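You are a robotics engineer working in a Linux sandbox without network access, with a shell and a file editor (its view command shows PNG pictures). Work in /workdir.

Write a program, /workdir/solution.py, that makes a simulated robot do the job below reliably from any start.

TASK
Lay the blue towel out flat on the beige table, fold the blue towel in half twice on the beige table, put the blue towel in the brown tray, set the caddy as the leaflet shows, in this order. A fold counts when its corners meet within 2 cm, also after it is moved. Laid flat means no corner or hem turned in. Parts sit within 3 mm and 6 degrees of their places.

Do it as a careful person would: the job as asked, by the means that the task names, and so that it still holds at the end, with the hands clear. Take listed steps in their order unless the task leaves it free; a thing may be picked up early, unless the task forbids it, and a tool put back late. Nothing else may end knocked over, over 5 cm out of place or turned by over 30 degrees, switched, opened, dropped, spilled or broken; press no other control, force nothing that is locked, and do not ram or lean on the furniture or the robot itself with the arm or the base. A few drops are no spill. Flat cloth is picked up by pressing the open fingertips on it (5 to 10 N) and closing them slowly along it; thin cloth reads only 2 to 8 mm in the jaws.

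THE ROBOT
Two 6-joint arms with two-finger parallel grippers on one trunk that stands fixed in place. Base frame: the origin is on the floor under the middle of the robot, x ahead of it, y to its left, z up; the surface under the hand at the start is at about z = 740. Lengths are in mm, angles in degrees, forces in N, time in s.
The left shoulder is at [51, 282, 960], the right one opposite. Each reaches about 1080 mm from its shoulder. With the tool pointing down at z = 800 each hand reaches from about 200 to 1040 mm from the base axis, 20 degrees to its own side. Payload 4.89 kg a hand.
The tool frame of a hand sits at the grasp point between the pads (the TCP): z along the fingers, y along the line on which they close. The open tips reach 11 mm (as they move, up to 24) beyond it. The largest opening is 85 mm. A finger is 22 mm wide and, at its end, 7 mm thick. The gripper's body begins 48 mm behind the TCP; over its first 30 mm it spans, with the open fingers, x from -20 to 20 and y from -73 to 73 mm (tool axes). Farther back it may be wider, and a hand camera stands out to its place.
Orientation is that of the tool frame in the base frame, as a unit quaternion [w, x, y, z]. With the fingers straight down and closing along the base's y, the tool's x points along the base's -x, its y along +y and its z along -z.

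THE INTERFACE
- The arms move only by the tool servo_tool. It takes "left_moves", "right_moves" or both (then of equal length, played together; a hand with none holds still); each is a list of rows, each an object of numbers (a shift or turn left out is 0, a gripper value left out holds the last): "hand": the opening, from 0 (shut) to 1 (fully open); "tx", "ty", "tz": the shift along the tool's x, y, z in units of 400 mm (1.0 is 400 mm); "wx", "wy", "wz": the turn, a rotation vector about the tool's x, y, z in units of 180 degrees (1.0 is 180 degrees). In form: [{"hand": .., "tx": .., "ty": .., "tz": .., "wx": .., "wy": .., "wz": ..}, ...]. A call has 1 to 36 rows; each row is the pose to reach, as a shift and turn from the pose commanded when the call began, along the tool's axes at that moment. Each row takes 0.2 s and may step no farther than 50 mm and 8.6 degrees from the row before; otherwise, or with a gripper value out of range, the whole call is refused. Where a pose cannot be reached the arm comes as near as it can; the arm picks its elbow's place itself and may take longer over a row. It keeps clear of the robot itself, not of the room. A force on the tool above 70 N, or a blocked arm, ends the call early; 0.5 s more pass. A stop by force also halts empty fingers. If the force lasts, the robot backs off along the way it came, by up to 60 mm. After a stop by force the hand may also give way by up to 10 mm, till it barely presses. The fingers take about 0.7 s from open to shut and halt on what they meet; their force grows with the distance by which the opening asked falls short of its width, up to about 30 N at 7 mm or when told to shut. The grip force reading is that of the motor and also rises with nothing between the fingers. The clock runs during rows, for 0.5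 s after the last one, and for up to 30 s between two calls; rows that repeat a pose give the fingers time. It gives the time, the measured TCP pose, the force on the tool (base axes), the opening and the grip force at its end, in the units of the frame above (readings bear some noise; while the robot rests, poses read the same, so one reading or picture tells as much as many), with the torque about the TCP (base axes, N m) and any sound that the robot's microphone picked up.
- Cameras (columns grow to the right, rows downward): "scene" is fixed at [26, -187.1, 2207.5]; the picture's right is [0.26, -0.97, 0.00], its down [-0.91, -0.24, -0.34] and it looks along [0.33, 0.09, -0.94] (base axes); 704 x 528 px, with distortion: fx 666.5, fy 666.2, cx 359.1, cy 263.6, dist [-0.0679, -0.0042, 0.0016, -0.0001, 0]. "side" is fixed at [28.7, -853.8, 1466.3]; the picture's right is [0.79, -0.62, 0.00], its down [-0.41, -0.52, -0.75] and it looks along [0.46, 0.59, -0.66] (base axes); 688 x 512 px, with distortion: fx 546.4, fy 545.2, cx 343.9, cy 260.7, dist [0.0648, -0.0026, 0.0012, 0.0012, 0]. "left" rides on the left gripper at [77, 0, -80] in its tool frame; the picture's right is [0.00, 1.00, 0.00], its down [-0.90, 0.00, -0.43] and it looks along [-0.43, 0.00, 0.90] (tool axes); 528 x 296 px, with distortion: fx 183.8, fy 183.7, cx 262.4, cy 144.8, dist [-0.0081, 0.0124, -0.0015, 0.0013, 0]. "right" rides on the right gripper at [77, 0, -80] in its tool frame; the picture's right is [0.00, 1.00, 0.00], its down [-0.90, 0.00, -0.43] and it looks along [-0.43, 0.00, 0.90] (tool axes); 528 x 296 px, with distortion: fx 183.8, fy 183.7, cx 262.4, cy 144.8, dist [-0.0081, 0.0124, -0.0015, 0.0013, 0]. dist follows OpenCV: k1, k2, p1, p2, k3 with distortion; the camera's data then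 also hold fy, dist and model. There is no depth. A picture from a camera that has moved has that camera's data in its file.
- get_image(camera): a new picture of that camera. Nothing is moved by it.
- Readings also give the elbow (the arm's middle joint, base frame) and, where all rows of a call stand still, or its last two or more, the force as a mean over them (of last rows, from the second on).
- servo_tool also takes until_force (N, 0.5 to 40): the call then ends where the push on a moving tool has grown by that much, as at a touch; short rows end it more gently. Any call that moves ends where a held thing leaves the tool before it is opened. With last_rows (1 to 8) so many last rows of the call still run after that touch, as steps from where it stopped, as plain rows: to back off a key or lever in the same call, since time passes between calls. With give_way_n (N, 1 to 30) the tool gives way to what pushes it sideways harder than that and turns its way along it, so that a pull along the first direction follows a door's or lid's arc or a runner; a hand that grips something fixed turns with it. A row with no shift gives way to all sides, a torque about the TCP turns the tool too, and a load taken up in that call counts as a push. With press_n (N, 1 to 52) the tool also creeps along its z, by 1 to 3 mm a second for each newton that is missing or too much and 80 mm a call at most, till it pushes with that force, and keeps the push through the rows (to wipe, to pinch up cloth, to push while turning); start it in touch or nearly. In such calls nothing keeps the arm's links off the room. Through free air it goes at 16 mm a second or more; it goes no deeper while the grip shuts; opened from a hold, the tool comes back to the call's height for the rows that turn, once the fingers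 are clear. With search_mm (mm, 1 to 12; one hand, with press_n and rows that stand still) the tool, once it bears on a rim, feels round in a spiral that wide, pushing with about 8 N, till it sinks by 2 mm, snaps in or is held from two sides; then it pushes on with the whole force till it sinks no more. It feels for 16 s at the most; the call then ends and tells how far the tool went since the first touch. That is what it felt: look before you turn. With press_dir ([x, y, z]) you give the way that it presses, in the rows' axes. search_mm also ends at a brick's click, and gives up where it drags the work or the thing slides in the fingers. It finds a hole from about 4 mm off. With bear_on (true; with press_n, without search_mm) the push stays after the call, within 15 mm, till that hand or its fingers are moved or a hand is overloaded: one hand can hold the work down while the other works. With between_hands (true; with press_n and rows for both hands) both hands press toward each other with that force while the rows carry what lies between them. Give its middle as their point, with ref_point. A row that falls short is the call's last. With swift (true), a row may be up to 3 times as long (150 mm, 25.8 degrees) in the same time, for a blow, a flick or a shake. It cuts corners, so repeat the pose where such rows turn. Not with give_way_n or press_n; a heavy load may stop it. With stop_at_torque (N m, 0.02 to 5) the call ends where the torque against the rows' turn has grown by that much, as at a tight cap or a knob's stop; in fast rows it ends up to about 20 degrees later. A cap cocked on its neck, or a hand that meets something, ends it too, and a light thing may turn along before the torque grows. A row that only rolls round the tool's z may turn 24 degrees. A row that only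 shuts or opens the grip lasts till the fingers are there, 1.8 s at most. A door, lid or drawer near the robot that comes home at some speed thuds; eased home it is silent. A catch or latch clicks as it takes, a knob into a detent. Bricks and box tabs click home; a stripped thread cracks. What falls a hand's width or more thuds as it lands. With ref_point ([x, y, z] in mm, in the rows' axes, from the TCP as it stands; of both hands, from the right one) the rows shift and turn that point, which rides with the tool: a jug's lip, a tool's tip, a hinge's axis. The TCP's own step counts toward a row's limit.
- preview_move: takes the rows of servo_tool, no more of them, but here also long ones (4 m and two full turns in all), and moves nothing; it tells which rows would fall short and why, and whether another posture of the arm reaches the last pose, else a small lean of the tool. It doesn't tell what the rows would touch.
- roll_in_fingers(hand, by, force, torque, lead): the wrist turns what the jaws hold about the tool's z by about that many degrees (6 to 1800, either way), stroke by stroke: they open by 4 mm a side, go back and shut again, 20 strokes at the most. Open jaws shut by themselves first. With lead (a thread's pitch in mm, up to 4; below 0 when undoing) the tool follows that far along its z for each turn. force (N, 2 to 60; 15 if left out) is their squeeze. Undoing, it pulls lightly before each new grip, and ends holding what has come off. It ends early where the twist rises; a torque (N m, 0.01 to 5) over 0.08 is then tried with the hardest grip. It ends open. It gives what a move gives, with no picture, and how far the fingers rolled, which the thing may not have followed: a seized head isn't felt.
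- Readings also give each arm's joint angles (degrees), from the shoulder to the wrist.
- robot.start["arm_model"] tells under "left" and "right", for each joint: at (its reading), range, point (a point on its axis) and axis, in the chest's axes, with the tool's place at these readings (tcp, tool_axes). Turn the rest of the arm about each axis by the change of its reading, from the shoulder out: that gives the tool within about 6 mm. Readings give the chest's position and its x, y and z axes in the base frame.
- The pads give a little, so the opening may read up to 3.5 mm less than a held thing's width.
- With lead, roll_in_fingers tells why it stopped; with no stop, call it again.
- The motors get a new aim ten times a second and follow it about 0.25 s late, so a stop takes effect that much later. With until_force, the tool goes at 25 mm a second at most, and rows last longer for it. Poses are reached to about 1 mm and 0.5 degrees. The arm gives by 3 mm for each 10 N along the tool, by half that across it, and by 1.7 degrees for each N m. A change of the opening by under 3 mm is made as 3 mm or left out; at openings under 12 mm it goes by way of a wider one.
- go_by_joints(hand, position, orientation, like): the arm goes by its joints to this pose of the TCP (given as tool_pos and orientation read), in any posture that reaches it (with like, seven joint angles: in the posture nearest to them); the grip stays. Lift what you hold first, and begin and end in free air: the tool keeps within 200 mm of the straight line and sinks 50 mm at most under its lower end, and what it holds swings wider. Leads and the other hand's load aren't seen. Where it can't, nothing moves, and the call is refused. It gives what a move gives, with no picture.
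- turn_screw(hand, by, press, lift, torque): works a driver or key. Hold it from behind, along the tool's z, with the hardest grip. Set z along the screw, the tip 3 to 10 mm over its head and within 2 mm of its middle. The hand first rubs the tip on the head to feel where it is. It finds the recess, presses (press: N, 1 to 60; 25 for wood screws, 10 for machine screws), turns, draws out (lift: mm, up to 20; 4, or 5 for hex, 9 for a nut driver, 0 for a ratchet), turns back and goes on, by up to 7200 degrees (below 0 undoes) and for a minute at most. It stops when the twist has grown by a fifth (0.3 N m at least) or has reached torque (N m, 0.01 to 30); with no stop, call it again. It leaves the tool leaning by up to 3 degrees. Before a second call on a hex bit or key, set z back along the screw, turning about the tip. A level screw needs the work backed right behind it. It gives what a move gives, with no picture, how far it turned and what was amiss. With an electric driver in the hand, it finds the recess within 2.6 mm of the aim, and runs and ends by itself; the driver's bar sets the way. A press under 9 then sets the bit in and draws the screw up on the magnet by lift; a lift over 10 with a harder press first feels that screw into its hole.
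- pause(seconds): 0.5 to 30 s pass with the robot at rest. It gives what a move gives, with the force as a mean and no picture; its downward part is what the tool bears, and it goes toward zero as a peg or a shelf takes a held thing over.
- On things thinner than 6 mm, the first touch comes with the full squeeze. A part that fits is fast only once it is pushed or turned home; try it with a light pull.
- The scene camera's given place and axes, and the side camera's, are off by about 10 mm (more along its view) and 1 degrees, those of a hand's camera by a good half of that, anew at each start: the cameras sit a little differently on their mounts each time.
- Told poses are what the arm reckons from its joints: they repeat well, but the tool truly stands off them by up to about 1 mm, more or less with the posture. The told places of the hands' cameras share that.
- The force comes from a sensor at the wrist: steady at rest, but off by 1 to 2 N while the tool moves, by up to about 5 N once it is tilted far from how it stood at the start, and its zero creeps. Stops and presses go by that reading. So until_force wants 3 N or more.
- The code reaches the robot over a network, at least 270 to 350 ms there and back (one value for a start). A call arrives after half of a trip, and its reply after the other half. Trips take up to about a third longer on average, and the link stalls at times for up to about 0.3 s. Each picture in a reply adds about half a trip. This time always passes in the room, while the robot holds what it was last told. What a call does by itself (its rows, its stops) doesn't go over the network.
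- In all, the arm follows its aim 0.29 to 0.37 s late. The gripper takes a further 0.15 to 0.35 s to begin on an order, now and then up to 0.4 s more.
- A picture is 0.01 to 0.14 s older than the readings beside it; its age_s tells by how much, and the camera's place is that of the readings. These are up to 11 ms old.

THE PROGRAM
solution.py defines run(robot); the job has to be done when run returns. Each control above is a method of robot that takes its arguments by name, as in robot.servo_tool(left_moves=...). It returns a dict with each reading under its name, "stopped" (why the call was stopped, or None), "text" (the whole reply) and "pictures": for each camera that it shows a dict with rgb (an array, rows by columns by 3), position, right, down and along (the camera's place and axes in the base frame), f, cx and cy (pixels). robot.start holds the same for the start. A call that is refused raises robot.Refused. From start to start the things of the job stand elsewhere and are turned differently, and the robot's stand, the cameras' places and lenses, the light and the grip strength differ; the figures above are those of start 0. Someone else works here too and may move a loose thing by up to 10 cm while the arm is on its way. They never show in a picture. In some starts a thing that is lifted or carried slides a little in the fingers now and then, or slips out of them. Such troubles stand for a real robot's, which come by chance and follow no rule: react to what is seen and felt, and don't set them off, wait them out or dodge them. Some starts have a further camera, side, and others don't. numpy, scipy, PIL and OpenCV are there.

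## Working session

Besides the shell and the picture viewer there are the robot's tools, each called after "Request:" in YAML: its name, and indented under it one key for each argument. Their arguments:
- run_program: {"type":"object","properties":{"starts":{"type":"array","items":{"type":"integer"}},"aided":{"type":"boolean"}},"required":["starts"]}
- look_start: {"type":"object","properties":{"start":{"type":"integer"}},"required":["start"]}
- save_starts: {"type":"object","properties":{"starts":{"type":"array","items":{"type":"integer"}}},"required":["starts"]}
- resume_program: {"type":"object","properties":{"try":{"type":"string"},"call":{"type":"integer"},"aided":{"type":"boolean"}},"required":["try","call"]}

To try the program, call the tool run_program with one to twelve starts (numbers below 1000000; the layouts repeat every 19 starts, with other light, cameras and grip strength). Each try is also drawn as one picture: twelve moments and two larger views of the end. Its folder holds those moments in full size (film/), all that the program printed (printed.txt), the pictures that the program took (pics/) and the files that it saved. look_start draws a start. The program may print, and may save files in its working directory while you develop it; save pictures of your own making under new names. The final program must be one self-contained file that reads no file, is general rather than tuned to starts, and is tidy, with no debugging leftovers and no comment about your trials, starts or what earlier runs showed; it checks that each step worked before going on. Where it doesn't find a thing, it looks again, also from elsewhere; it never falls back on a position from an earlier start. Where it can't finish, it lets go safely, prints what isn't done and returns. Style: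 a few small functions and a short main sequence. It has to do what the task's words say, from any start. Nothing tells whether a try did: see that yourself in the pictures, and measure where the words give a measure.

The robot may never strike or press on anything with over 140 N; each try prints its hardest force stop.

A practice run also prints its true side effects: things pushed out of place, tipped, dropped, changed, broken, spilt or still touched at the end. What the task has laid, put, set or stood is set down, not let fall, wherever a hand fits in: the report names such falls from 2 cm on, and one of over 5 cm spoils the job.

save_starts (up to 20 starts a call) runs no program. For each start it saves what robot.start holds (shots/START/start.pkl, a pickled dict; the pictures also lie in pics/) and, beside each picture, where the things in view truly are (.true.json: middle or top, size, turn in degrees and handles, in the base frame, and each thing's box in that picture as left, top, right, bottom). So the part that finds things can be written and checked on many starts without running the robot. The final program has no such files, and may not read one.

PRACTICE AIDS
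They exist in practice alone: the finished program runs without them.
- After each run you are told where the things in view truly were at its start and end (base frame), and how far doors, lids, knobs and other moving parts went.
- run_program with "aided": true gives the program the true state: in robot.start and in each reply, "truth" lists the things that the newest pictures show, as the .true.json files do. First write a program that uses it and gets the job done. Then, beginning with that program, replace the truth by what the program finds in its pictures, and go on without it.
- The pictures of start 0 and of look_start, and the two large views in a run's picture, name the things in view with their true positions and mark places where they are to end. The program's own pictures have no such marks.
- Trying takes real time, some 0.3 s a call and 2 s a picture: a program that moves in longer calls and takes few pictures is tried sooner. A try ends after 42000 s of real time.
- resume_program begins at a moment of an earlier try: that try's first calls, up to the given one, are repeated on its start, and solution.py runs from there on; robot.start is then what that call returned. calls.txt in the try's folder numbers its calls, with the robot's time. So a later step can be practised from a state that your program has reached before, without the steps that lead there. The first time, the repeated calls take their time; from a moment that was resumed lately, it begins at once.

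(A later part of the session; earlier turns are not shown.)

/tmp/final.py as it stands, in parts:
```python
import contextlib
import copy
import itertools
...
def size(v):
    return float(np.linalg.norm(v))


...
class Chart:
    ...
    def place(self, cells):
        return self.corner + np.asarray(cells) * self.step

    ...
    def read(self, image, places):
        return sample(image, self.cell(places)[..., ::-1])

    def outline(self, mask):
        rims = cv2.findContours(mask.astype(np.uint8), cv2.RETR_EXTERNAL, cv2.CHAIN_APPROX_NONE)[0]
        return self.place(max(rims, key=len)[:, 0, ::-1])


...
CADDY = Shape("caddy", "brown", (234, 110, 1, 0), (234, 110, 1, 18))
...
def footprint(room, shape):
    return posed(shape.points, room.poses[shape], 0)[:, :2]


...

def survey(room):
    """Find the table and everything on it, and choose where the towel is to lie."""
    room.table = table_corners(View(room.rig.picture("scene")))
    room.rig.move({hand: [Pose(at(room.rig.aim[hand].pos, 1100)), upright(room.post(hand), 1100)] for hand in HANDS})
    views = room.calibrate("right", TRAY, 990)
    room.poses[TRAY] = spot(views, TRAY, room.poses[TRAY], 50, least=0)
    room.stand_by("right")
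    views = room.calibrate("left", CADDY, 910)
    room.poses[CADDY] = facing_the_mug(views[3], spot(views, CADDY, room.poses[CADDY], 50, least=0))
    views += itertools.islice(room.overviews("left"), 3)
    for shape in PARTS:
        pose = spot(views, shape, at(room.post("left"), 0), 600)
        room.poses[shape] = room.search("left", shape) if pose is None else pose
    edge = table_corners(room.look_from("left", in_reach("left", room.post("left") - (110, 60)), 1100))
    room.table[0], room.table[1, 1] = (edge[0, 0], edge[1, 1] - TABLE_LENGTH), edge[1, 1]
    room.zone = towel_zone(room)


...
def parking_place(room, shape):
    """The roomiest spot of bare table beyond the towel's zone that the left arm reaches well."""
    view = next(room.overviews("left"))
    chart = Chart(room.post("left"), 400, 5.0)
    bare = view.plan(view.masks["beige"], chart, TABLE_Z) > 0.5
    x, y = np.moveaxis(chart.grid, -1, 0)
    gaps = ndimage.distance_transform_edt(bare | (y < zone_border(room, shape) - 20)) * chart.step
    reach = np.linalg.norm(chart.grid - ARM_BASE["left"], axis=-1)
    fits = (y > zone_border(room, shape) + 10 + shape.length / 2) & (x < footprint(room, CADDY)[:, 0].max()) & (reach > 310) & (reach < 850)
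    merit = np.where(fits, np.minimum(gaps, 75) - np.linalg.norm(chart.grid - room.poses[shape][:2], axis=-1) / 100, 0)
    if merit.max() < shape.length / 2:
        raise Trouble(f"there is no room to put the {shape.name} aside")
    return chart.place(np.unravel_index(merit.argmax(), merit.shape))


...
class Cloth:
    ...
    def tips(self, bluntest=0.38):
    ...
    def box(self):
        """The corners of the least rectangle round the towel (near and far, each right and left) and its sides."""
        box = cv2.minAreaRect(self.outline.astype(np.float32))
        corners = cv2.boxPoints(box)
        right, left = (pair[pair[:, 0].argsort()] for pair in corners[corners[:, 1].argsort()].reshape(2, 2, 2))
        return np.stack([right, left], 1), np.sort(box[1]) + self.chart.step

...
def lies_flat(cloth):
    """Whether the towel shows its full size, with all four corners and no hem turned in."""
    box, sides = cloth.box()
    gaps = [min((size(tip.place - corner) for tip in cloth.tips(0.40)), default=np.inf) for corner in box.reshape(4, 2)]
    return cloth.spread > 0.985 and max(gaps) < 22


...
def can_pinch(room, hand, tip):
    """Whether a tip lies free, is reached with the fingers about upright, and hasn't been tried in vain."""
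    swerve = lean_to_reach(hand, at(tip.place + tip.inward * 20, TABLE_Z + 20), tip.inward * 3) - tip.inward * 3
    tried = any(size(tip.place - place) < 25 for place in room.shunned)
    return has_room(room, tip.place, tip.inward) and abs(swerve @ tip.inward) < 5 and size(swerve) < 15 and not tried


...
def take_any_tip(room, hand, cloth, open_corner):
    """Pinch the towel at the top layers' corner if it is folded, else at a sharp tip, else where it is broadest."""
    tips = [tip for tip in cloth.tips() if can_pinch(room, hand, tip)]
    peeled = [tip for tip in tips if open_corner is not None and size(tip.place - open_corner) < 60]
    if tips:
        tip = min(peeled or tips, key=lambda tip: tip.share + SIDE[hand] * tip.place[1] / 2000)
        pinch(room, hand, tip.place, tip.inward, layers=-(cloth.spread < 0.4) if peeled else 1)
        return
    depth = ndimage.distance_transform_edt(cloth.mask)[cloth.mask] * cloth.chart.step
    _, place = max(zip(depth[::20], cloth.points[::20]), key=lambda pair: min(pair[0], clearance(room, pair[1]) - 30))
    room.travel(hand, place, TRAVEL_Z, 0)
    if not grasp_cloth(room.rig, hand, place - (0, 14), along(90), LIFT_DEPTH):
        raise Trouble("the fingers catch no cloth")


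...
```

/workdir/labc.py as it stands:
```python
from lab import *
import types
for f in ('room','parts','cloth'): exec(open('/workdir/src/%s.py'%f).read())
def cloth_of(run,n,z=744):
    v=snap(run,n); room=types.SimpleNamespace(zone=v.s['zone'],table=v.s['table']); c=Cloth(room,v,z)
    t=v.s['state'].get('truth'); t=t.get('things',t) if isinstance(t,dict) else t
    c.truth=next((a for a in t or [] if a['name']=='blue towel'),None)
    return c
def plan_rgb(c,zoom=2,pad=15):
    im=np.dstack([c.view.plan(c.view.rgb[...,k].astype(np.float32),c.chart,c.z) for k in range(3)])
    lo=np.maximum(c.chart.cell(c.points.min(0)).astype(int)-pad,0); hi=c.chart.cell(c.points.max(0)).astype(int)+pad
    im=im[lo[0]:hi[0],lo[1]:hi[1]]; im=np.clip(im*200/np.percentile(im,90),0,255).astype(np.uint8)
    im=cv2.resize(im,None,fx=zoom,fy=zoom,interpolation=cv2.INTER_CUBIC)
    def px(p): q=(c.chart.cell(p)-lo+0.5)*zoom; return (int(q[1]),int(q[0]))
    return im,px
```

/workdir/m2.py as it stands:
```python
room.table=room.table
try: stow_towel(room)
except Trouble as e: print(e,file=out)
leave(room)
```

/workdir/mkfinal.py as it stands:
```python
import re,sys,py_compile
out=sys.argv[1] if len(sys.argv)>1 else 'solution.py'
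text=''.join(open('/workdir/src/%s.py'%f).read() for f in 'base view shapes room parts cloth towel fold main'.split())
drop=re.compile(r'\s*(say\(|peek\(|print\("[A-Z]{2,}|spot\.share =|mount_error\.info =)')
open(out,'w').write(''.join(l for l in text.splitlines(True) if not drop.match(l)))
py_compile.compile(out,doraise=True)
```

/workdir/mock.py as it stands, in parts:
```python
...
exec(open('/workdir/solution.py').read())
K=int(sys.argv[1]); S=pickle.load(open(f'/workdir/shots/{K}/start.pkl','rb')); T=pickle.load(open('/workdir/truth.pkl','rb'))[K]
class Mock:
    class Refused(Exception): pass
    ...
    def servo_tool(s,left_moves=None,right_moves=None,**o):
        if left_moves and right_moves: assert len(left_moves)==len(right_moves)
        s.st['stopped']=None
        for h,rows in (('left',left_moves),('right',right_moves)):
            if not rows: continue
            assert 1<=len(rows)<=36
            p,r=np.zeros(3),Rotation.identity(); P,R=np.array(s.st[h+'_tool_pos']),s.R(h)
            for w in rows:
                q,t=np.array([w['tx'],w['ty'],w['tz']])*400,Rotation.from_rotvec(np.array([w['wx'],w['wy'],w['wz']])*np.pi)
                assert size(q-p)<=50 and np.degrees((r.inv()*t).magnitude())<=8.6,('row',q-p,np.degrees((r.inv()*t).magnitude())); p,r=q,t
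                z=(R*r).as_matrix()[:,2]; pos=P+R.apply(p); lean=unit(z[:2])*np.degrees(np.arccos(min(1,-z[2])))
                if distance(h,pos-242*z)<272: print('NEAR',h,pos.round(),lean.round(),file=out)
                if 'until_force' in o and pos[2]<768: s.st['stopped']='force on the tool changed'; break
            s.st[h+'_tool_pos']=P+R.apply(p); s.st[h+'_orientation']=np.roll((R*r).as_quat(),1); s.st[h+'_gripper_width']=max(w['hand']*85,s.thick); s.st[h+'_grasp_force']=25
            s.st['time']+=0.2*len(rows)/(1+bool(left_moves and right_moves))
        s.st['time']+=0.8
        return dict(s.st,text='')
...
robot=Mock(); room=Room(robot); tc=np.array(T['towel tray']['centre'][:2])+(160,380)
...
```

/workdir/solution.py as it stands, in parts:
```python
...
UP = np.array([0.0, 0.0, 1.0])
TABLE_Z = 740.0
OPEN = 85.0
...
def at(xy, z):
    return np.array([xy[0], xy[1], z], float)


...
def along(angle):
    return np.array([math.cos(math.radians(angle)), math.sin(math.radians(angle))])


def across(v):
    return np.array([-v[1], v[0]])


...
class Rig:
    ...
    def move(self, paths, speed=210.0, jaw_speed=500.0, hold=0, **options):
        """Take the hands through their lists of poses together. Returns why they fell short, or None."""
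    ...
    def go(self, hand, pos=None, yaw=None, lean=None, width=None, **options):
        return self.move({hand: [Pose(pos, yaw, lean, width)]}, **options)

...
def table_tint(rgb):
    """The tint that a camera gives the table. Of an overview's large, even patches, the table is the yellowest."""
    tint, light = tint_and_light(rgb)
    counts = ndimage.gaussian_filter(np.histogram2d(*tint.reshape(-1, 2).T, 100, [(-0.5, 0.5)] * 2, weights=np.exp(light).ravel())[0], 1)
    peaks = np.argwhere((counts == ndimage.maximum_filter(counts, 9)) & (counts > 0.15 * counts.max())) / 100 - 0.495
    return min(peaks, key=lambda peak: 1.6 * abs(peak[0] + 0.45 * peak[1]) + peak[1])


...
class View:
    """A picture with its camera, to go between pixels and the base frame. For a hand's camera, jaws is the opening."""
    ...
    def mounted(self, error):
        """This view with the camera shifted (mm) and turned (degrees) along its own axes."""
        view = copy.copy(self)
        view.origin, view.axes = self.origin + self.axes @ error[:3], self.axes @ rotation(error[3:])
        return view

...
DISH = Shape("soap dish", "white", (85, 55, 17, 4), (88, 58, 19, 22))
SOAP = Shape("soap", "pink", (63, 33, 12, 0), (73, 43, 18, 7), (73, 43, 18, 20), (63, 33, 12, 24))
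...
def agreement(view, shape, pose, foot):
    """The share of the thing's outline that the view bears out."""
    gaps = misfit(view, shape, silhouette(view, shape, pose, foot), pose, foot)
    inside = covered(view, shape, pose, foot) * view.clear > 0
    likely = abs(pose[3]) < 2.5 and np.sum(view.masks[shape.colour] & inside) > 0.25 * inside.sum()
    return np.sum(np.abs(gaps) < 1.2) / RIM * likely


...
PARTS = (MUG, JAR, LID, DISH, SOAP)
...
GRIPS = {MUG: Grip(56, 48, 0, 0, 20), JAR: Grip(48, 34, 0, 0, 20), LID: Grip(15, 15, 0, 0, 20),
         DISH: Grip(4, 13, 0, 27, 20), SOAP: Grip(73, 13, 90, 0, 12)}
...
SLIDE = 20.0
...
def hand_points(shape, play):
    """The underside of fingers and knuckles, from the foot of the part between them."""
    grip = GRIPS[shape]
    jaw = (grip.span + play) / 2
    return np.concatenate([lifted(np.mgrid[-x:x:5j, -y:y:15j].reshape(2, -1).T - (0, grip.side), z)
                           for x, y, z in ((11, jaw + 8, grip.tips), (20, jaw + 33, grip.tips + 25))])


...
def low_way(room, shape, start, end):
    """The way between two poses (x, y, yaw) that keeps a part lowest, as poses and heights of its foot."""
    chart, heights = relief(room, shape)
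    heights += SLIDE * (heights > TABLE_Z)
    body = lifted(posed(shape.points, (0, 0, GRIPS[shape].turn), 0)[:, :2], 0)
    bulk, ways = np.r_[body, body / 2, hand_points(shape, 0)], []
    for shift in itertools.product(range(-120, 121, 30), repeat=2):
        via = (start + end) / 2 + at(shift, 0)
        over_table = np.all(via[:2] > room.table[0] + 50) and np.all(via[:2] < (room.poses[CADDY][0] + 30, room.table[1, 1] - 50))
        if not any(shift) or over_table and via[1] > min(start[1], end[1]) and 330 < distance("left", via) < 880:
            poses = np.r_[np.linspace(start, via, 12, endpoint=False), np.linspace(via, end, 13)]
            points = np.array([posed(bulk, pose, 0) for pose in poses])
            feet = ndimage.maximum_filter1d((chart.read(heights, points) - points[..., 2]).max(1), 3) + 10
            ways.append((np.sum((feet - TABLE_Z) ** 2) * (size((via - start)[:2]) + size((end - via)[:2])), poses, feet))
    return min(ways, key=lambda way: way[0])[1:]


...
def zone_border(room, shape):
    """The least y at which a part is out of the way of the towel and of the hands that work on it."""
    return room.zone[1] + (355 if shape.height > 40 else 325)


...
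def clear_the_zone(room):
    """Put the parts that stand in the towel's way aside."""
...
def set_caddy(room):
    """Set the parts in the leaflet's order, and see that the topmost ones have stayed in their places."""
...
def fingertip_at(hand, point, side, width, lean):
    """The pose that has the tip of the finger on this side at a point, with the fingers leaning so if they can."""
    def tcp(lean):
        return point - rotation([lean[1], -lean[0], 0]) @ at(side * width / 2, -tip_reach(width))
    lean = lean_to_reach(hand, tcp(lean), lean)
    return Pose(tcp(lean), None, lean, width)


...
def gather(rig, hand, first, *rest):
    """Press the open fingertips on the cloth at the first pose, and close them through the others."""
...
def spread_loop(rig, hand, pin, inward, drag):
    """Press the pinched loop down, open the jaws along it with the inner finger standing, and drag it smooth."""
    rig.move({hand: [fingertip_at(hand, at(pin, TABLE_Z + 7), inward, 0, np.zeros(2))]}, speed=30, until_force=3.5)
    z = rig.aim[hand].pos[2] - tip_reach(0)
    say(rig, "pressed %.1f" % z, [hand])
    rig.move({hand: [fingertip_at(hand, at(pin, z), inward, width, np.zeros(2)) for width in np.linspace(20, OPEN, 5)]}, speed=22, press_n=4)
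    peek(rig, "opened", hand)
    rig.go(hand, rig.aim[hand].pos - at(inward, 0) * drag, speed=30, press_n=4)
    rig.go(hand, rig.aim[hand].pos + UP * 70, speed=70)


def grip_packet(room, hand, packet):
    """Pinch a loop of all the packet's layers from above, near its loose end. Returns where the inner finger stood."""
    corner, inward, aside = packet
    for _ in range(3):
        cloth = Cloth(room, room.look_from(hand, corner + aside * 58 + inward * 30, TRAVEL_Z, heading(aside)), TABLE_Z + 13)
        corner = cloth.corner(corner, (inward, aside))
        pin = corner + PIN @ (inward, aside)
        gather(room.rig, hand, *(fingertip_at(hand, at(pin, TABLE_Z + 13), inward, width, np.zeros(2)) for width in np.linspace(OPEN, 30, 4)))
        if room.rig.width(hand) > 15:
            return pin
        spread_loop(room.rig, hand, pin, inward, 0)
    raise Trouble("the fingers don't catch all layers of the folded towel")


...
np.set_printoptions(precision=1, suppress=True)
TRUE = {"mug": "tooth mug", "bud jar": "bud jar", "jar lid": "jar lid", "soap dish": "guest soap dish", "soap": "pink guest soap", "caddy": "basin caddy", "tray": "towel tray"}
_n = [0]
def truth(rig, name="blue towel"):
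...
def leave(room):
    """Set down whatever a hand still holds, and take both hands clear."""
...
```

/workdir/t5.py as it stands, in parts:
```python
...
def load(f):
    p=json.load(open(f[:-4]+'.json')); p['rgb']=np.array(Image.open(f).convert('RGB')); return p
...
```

View /workdir/v/a.png

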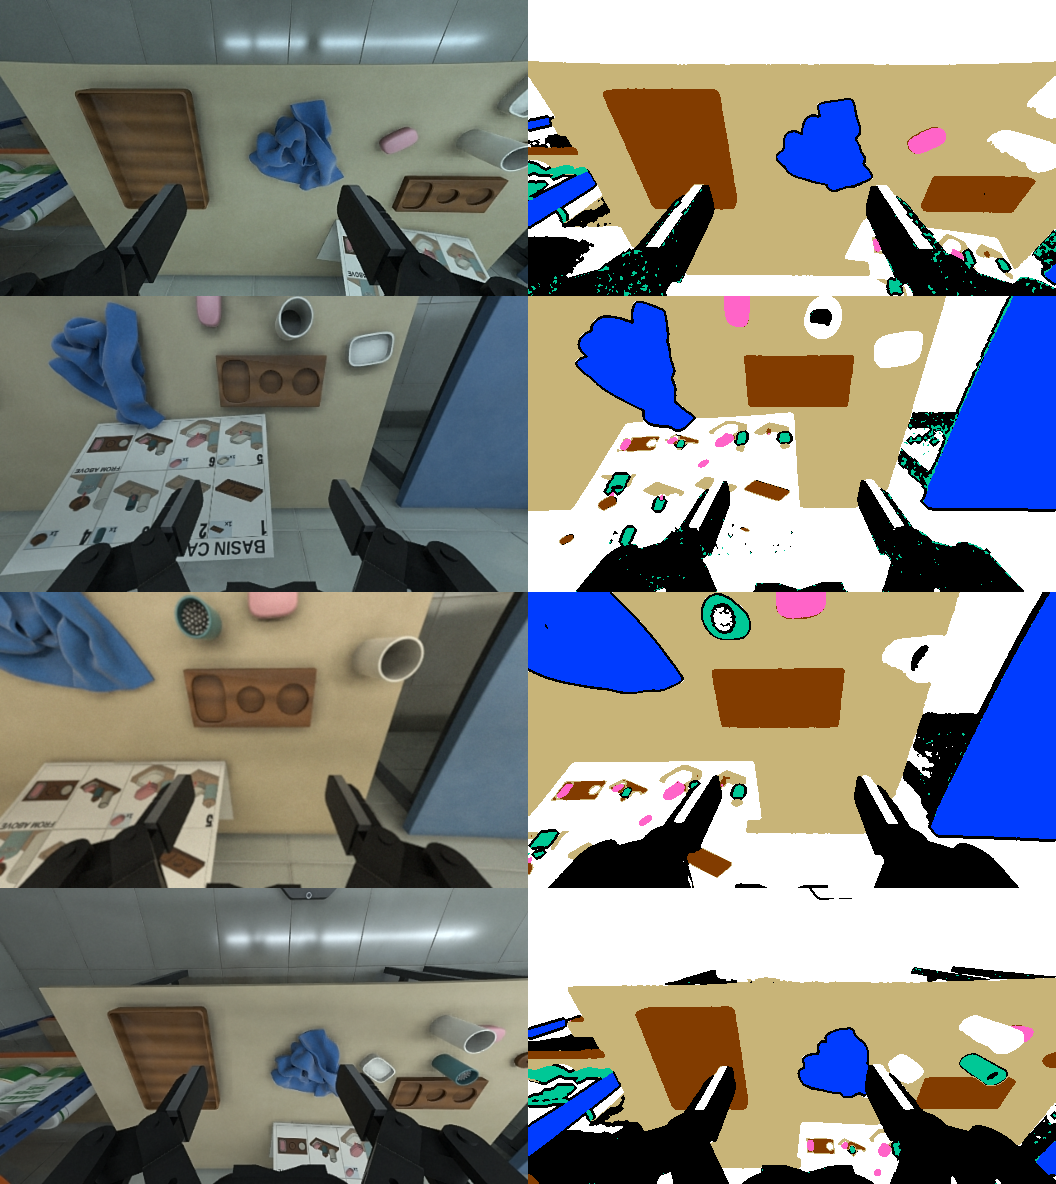

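```bash
cd /workdir; python3 - <<'E'
def sub(f,a,b,n=1):
    p='src/%s.py'%f; s=open(p).read(); assert s.count(a)==n,(f,a,s.count(a)); open(p,'w').write(s.replace(a,b))
sub('room','''def survey(room):''','''def back_limit(room):
    """The x beyond which the hands might meet the leaflet, which stands behind the caddy."""
    return footprint(room, CADDY)[:, 0].max()


def survey(room):''')
sub('parts','(x < footprint(room, CADDY)[:, 0].max())','(x < back_limit(room))')
sub('towel','tips = [tip for tip in cloth.tips() if can_pinch(room, hand, tip)]','tips = [tip for tip in cloth.tips() if can_pinch(room, hand, tip) and tip.place[0] < back_limit(room)]')
sub('cloth','''    box, sides = cloth.box()
    gaps = [min((size(tip.place - corner) for tip in cloth.tips(0.40)), default=np.inf) for corner in box.reshape(4, 2)]
    print("FLAT?", sides,''','''    gaps = [min((size(tip.place - corner) for tip in cloth.tips(0.40)), default=np.inf) for corner in cloth.box()[0].reshape(4, 2)]
    print("FLAT?", cloth.box()[1],''')
sub('base','import contextlib\n','''"""Lay the towel flat, fold it twice, put it in the tray, and set the caddy as its leaflet shows.

The hand cameras find the things by colour and outline. Each step is checked by eye or by feel, and done anew if it failed.
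Lengths are in mm and angles in degrees, in the robot's base frame.
"""
import contextlib
''')
E
cat > lint.py <<'E'
import ast,sys,collections
src=open(sys.argv[1]).read(); t=ast.parse(src)
loads=collections.Counter(n.id for n in ast.walk(t) if isinstance(n,ast.Name) and isinstance(n.ctx,ast.Load))
attrs=collections.Counter(n.attr for n in ast.walk(t) if isinstance(n,ast.Attribute) and isinstance(n.ctx,ast.Load))
for n in t.body:
    names=[]
    if isinstance(n,(ast.FunctionDef,ast.ClassDef)): names=[n.name]
    if isinstance(n,ast.Assign): names=[x.id for x in ast.walk(n) if isinstance(x,ast.Name) and isinstance(x.ctx,ast.Store)]
    if isinstance(n,(ast.Import,ast.ImportFrom)): names=[a.asname or a.name for a in n.names]
    for k in names:
        if not loads[k]: print('unused top',k)
    if isinstance(n,ast.ClassDef):
        for m in n.body:
            if isinstance(m,ast.FunctionDef) and not attrs[m.name] and m.name[0]!='_': print('unused method',m.name)
for n in ast.walk(t):
    if isinstance(n,ast.Attribute) and isinstance(n.ctx,ast.Store) and not attrs[n.attr]: print('unused attr',n.attr)
    if isinstance(n,ast.FunctionDef):
        L={x.id for x in ast.walk(n) if isinstance(x,ast.Name) and isinstance(x.ctx,ast.Load)}
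        S={x.id for x in ast.walk(n) if isinstance(x,ast.Name) and isinstance(x.ctx,ast.Store)}|{a.arg for a in n.args.args}
        for k in S-L-{'_','self'}: print('unused local',n.name,k)
        if n.end_lineno-n.lineno>20: print('long',n.name,n.end_lineno-n.lineno)
import builtins
defined={x.id for x in ast.walk(t) if isinstance(x,ast.Name) and isinstance(x.ctx,ast.Store)}|{x.name for x in ast.walk(t) if isinstance(x,(ast.FunctionDef,ast.ClassDef,ast.ExceptHandler))}|{x.arg for x in ast.walk(t) if isinstance(x,ast.arg)}|{a.asname or a.name for x in ast.walk(t) if isinstance(x,(ast.Import,ast.ImportFrom)) for a in x.names}|set(dir(builtins))
print('undefined',set(loads)-defined)
for i,l in enumerate(src.split('\n')):
    if len(l)>136: print('wide',i+1,len(l))
E
python3 mkfinal.py /tmp/final.py; python3 lint.py /tmp/final.py; grep -n "print(\|#" /tmp/final.py | grep -v footprint | cut -c1-170
```

```text
undefined set()
wide 222 137
wide 781 139
wide 1360 141
wide 1372 142
31:# ---------------------------------------------------------------- geometry
101:# ---------------------------------------------------------------- motion
207:# ---------------------------------------------------------------- pictures
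209:# Colours as log(red / green) and log(blue / green), counted from the table's own beige.
322:# ---------------------------------------------------------------- rigid things
448:# ---------------------------------------------------------------- the room
593:# ---------------------------------------------------------------- the caddy's parts
595:# span: what the jaws close on; tips: the fingertips' height above the foot; turn: the hand's yaw from the part's
596:# length; side: how far to the hand's left the part's middle lies; play: how much wider the jaws open.
602:# A part is carried this much higher over other things than over the table, in case it slides down in the fingers.
822:# ---------------------------------------------------------------- seeing the towel
824:# A pointed place of the towel's outline: where it is, which way the cloth lies, and the share of cloth around it.
929:# ---------------------------------------------------------------- handling the towel
931:# How far inside the cloth's edge the inner finger stands for lifting, and the outer one outside it.
935:# No new attempt with the towel is begun after so many seconds.
1046:    print(f"Beginning again with the towel, as {trouble}.")
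1164:# ---------------------------------------------------------------- seeing the layers
1166:# The towel folded twice: where its corners meet, and the ways from there along its length and its width.
1231:# ---------------------------------------------------------------- folding the towel
1233:# For an edge of so many layers: how far in it is pinched, and how far from its corner; how far its corner comes to
1234:# lie beyond the fingertips and beside them once it is let go; how much higher than half its way it is swung.
1238:# The second fold makes the inner layers creep out by twice this, so the first one lays its hem this far aside.
1241:# A pinched edge on its way from start to end, near the corner that it is to meet; aside leads along the edge.
1346:# ---------------------------------------------------------------- putting the towel in the tray
1348:# Where the inner finger stands on the packet to lift it: how far inward of its corners, and how far aside.
1350:# The fingertips' way into the tray, as (run from its middle, height over its floor, lean). It lays the folded end
1351:# first and goes back at the last, so that the loose end is not tucked under.
1418:# ---------------------------------------------------------------- the job
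1440:        print("The job is done.")
1442:        print(f"Stopped, as {trouble}. Not done: {', '.join(steps.values())}.")
```

```bash
cd /workdir; python3 - <<'E'
def sub(f,a,b,n=1):
    p='src/%s.py'%f; s=open(p).read(); assert s.count(a)==n,(f,a,s.count(a)); open(p,'w').write(s.replace(a,b))
sub('view','''    counts = ndimage.gaussian_filter(np.histogram2d(*tint.reshape(-1, 2).T, 100, [(-0.5, 0.5)] * 2, weights=np.exp(light).ravel())[0], 1)
''','''    counts = np.histogram2d(*tint.reshape(-1, 2).T, 100, [(-0.5, 0.5)] * 2, weights=np.exp(light).ravel())[0]
    counts = ndimage.gaussian_filter(counts, 1)
''')
sub('fold','''    rig.move({hand: [fingertip_at(hand, at(pin, z), inward, width, np.zeros(2)) for width in np.linspace(20, OPEN, 5)]}, speed=22, press_n=4)
''','''    opening = [fingertip_at(hand, at(pin, z), inward, width, np.zeros(2)) for width in np.linspace(20, OPEN, 5)]
    rig.move({hand: opening}, speed=22, press_n=4)
''')
sub('fold','''        gather(room.rig, hand, *(fingertip_at(hand, at(pin, TABLE_Z + 13), inward, width, np.zeros(2)) for width in np.linspace(OPEN, 30, 4)))
''','''        closing = [fingertip_at(hand, at(pin, TABLE_Z + 13), inward, width, np.zeros(2)) for width in np.linspace(OPEN, 30, 4)]
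        gather(room.rig, hand, *closing)
''')
s=open('mock.py').read()
if 'TRUE =' not in s:
    s=s.replace("K=int(sys.argv[1])",'TRUE = {"mug": "tooth mug", "bud jar": "bud jar", "jar lid": "jar lid", "soap dish": "guest soap dish", "soap": "pink guest soap", "caddy": "basin caddy", "tray": "towel tray"}\nK=int(sys.argv[1])')
    open('mock.py','w').write(s)
E
python3 mkfinal.py solution.py; python3 lint.py solution.py
cat > m3.py <<'E'
# parts path with a mock that has seats, and a slide in the first carry
for sh in PARTS:
    t=T[TRUE[sh.name]]; room.poses[sh]=np.array([*t['centre'][:2],t['yaw']+90*(sh in(DISH,SOAP))])
room.poses[CADDY][2]=90.
is_gone=lambda *a:False
caddy_stands=lambda room:True
parking_place=lambda room,sh:np.array([room.poses[CADDY][0]-120-20*PARTS.index(sh),Z[1]+400+45*PARTS.index(sh)])
n=[0]; _pick=pick; _lower=lower; ok=[0]
def pick(room,sh,w): robot.thick=GRIPS[sh].span; _pick(room,sh,w)
def lower(room,sh,foot):
    g=_lower(room,sh,foot); n[0]+=foot>741
    g=19. if foot>741 and n[0]==1 else g
    ok[0]=foot>741 and g<3; print(sh.name,'foot',foot,'gap %.1f'%g,'sag',room.sag,file=out); return g
is_seated=lambda room,sh:ok[0]
_lw=low_way
def low_way(*a):
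    p,f=_lw(*a); print('  ',(f-740).round().astype(int),file=out); return p,f
clear_the_zone(room); set_caddy(room); leave(room)
# a refused call
def refuse(**k): raise robot.Refused('row 1 too long')
robot.servo_tool=refuse
print(room.rig.go('left',at((500,300),1000)),file=out)
E
timeout 550 python3 mock.py 1 m3.py; timeout 250 python3 mock.py 8 m2.py | tail -3
```

```text
undefined set()
wide 782 139
   [ 10  10  10  10  10  10  10  10  10  10  10  10  10  10  10  10  10  10
  10  10 100 100 100 100 100]
mug foot 740.0 gap -6.0 sag 0.0
   [10 10 10 10 10 10 10 10 10 10 10 10 10 10 59 59 59 59 59 59 59 59 54 54
 54]
soap dish foot 740.0 gap -6.0 sag 0.0
   [100 100 100 100 100 100 100  52  48  48  48  48  48  48  48  48  48  48
  48  48  48  48  48  48  48]
mug foot 748.0 gap 19.0 sag 0.0
   [ 48  48  48  48  48  48  48  48  48  48  48  48  48  48  48  48  48  52
 100 100 100 100 100 100 100]
mug foot 740.0 gap -6.0 sag 19.0
   [100 100 100 100 100 100 100  52  48  48  48  48  48  48  48  48  48  48
  48  48  48  48  48  48  48]
mug foot 748.0 gap -6.0 sag 0.0
   [10 10 10 10 10 10 10 10 10 10 10 10 10 10 14 48 48 48 48 48 48 48 48 48
 48]
bud jar foot 748.0 gap -6.0 sag 0.0
   [ 10  10  10  10  10  10  10  10  10  10  10  10  10  10  10  10  10  10
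  10  48  68 108 108 108 108]
jar lid foot 811.0 gap -6.0 sag 0.0
   [54 54 54 14 10 10 10 10 10 10 10 10 10 10 10 10 10 48 48 48 48 48 48 48
 48]
soap dish foot 748.0 gap -6.0 sag 0.0
Beginning again with the towel, as the towel doesn't lie neatly in the tray.
the towel could not be laid flat
t 1202.699999999992Traceback (most recent call last):
  File "/workdir/mock.py", line 63, in <module>
    exec(open('/workdir/'+sys.argv[2]).read())
    ~~~~^^^^^^^^^^^^^^^^^^^^^^^^^^^^^^^^^^^^^^
  File "<string>", line 18, in <module>
  File "<string>", line 817, in set_caddy
  File "<string>", line 800, in set_part
  File "<string>", line 9, in pick
  File "<string>", line 667, in pick
Trouble: the soap could not be gripped
```

```bash
cd /workdir; python3 - <<'E'
def sub(f,a,b,n=1):
    p='src/%s.py'%f; s=open(p).read(); assert s.count(a)==n,(f,a,s.count(a)); open(p,'w').write(s.replace(a,b))
sub('parts','np.r_[body, body / 2, hand_points(shape, 0)], []','np.r_[body, body / 2, hand_points(shape, 0) + UP * SLIDE], []')
sub('parts','''    fits = (y > zone_border(room, shape) + 10 + shape.length / 2) & (x < back_limit(room)) & (reach > 310) & (reach < 850)''','''    fits = (y > zone_border(room, shape) + 10 + shape.length / 2) & (x < back_limit(room)) & (reach > 310) & (reach < 850)''')
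E
python3 mkfinal.py solution.py; sed -n 782p solution.py; sed -i "s/pos\[2\]<768/pos[2]<(768 if robot.thick<70 else 760)/" mock.py; timeout 550 python3 mock.py 1 m3.py | tail -8; sed -n '700,820p' solution.py
```

```text
    return agreement(view, CADDY, new, TABLE_Z) > 0.2 and abs((new[:2] - old[:2]) @ across(along(old[2]))) < 3 and abs(new[2] - old[2]) < 2
   [54 54 54 14 10 10 10 10 10 10 10 10 10 10 10 10 10 48 48 48 48 48 48 48
 48]
soap dish foot 748.0 gap -6.0 sag 0.0
   [10 10 10 10 10 10 10 10 10 10 10 10 10 10 10 10 15 54 60 60 60 60 60 60
 60]
soap foot 760.0 gap -6.0 sag 0.0
a move was refused (row 1 too long)
t 203.9000000000002
def held_pose(rig, shape):
    """Where the part in the left hand is, and the hand's yaw."""
    aim = rig.aim["left"]
    return at(aim.pos[:2] + across(along(aim.yaw)) * GRIPS[shape].side, aim.yaw)


def lower(room, shape, foot):
    """Lower the held part till it touches. Returns by how much its foot then stands above this height."""
    rig = room.rig
    rest = at(rig.aim["left"].pos, hand_height(shape, foot))
    rig.go("left", at(rest, min(rest[2] + 24 + SLIDE + room.sag, rig.aim["left"].pos[2])), speed=120)
    rig.go("left", rest - UP * 6, speed=20, until_force=4)
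    return rig.position("left")[2] - rest[2]


def insert(room, shape, foot):
    """Lower the held part into its seat, and feel for that if it stops on the rim. Returns whether it is in."""
    rig, gap = room.rig, lower(room, shape, foot)
    if 3.5 < gap < SEAT_DEPTH + 4 and shape is not SOAP:
        rig.go("left", hold=2, press_n=8, search_mm=5)
        gap = rig.position("left")[2] - hand_height(shape, foot)
    room.sag = max(gap, 0)
    return gap < 3.5


def release(room, shape, pose, foot):
    rig = room.rig
    rig.go("left", width=min(GRIPS[shape].span + 12, OPEN), jaw_speed=60, hold=1)
    rig.go("left", at(rig.aim["left"].pos, max(foot + shape.height + 80, rig.aim["left"].pos[2])), speed=150)
    room.poses[shape], room.feet[shape] = pose, foot


def set_down(room, shape, pose, yaw):
    """Stand the held part on the table; if it has left the hand, note where that was."""
    if holds(room.rig, shape) and carry(room, shape, pose, yaw):
        lower(room, shape, TABLE_Z)
    release(room, shape, at(held_pose(room.rig, shape), pose[2]), TABLE_Z)


def zone_border(room, shape):
    """The least y at which a part is out of the way of the towel and of the hands that work on it."""
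    return room.zone[1] + (355 if shape.height > 40 else 325)


def parking_place(room, shape):
    """The roomiest spot of bare table beyond the towel's zone that the left arm reaches well."""
    view = next(room.overviews("left"))
    chart = Chart(room.post("left"), 400, 5.0)
    bare = view.plan(view.masks["beige"], chart, TABLE_Z) > 0.5
    x, y = np.moveaxis(chart.grid, -1, 0)
    gaps = ndimage.distance_transform_edt(bare | (y < zone_border(room, shape) - 20)) * chart.step
    reach = np.linalg.norm(chart.grid - ARM_BASE["left"], axis=-1)
    fits = (y > zone_border(room, shape) + 10 + shape.length / 2) & (x < back_limit(room)) & (reach > 310) & (reach < 850)
    merit = np.where(fits, np.minimum(gaps, 75) - np.linalg.norm(chart.grid - room.poses[shape][:2], axis=-1) / 100, 0)
    if merit.max() < shape.length / 2:
        raise Trouble(f"there is no room to put the {shape.name} aside")
    return chart.place(np.unravel_index(merit.argmax(), merit.shape))


def clear_the_zone(room):
    """Put the parts that stand in the towel's way aside."""
    for shape in PARTS * 3:
        if footprint(room, shape)[:, 1].min() < zone_border(room, shape):
            place = parking_place(room, shape)
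            pick(room, shape, 0)
            yaw = roomy_yaw(room, shape, place, ANY_YAW, room.rig.aim["left"].yaw)
            set_down(room, shape, at(place, yaw - GRIPS[shape].turn), yaw)


def seat(room, shape):
    """Where the leaflet puts a part: its pose, the height of its foot, and the yaw of the hand that sets it."""
    caddy, floor = room.poses[CADDY], TABLE_Z + CADDY.height - SEAT_DEPTH
    yaw = wrap(caddy[2])
    offset = {MUG: MUG_SEAT, JAR: JAR_SEAT, LID: JAR_SEAT, DISH: DISH_SEAT, SOAP: DISH_SEAT}[shape]
    foot = floor + {LID: JAR.height - 7, SOAP: 12}.get(shape, 0)
    return at(caddy[:2] + along(yaw) * offset, yaw - 90), foot, yaw - 90 * (shape is DISH)


def caddy_stands(room):
    """Whether the caddy's long sides are still where they were last seen."""
    view, old = room.look("left"), room.poses[CADDY]
    new = fit(view, CADDY, old, TABLE_Z)
    return agreement(view, CADDY, new, TABLE_Z) > 0.2 and abs((new[:2] - old[:2]) @ across(along(old[2]))) < 3 and abs(new[2] - old[2]) < 2


def is_seated(room, shape):
    """Look at the caddy, and tell whether the part sits in its place."""
    room.locate("left", CADDY, 0, 940)
    target, foot, _ = seat(room, shape)
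    view = room.look_from("left", target, 940, 0)
    if shape is LID:
        return np.mean(view.masks["brown"][covered(view, LID, target, foot) > 0]) > 0.8
    pose = spot([view], shape, target, 20, foot)
    return pose is not None and size((pose - target)[:2]) < 3 and (shape.round or abs(pose[2] - target[2]) < 5)


def set_part(room, shape):
    """Put a part in its place in the caddy; if it doesn't go in, stand it back and take it anew."""
    for _ in range(6):
        target, foot, yaw = seat(room, shape)
        pick(room, shape, yaw)
        origin, origin_yaw = room.poses[shape], room.rig.aim["left"].yaw
        if carry(room, shape, target, yaw) and caddy_stands(room) and insert(room, shape, foot):
            release(room, shape, target, foot)
        else:
            set_down(room, shape, origin, origin_yaw)
        if is_seated(room, shape):
            room.poses[shape], room.feet[shape], _ = seat(room, shape)
            return
    raise Trouble(f"the {shape.name} could not be set in its place")


def set_caddy(room):
    """Set the parts in the leaflet's order, and see that the topmost ones have stayed in their places."""
    room.stand_by("right")
    room.locate("left", CADDY, 0, 940)
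    for shape in PARTS:
        set_part(room, shape)
    for shape in (MUG, LID, SOAP):
        if not is_seated(room, shape):
            set_part(room, shape)
```

```bash
cd /workdir; python3 - <<'E'
def sub(f,a,b,n=1):
    p='src/%s.py'%f; s=open(p).read(); assert s.count(a)==n,(f,a,s.count(a)); open(p,'w').write(s.replace(a,b))
sub('parts','''    return agreement(view, CADDY, new, TABLE_Z) > 0.2 and abs((new[:2] - old[:2]) @ across(along(old[2]))) < 3 and abs(new[2] - old[2]) < 2''','''    shift, turn = (new[:2] - old[:2]) @ across(along(old[2])), new[2] - old[2]
    return agreement(view, CADDY, new, TABLE_Z) > 0.2 and abs(shift) < 3 and abs(turn) < 2''')
E
python3 mkfinal.py solution.py; python3 lint.py solution.py; mkdir -p final; cp solution.py final/v1.py
python3 - <<'E'
# caddy_stands and is_seated of the clean file on a recorded picture
import pickle,glob,types
exec(open('/workdir/solution.py').read())
f=sorted(glob.glob('/workdir/runs/030_start111/s*_caddystands.pkl'))[1]; s=pickle.load(open(f,'rb'))
v=View(s['pics']['left'],s['beige'],s['state']['left_gripper_width']).mounted(s['mount'])
room=types.SimpleNamespace(look=lambda h:v,poses={CADDY:s['poses']['caddy'][0]})
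print(caddy_stands(room), back_limit(room))
E
```

```text
undefined set()
True 647.7707792292583
```

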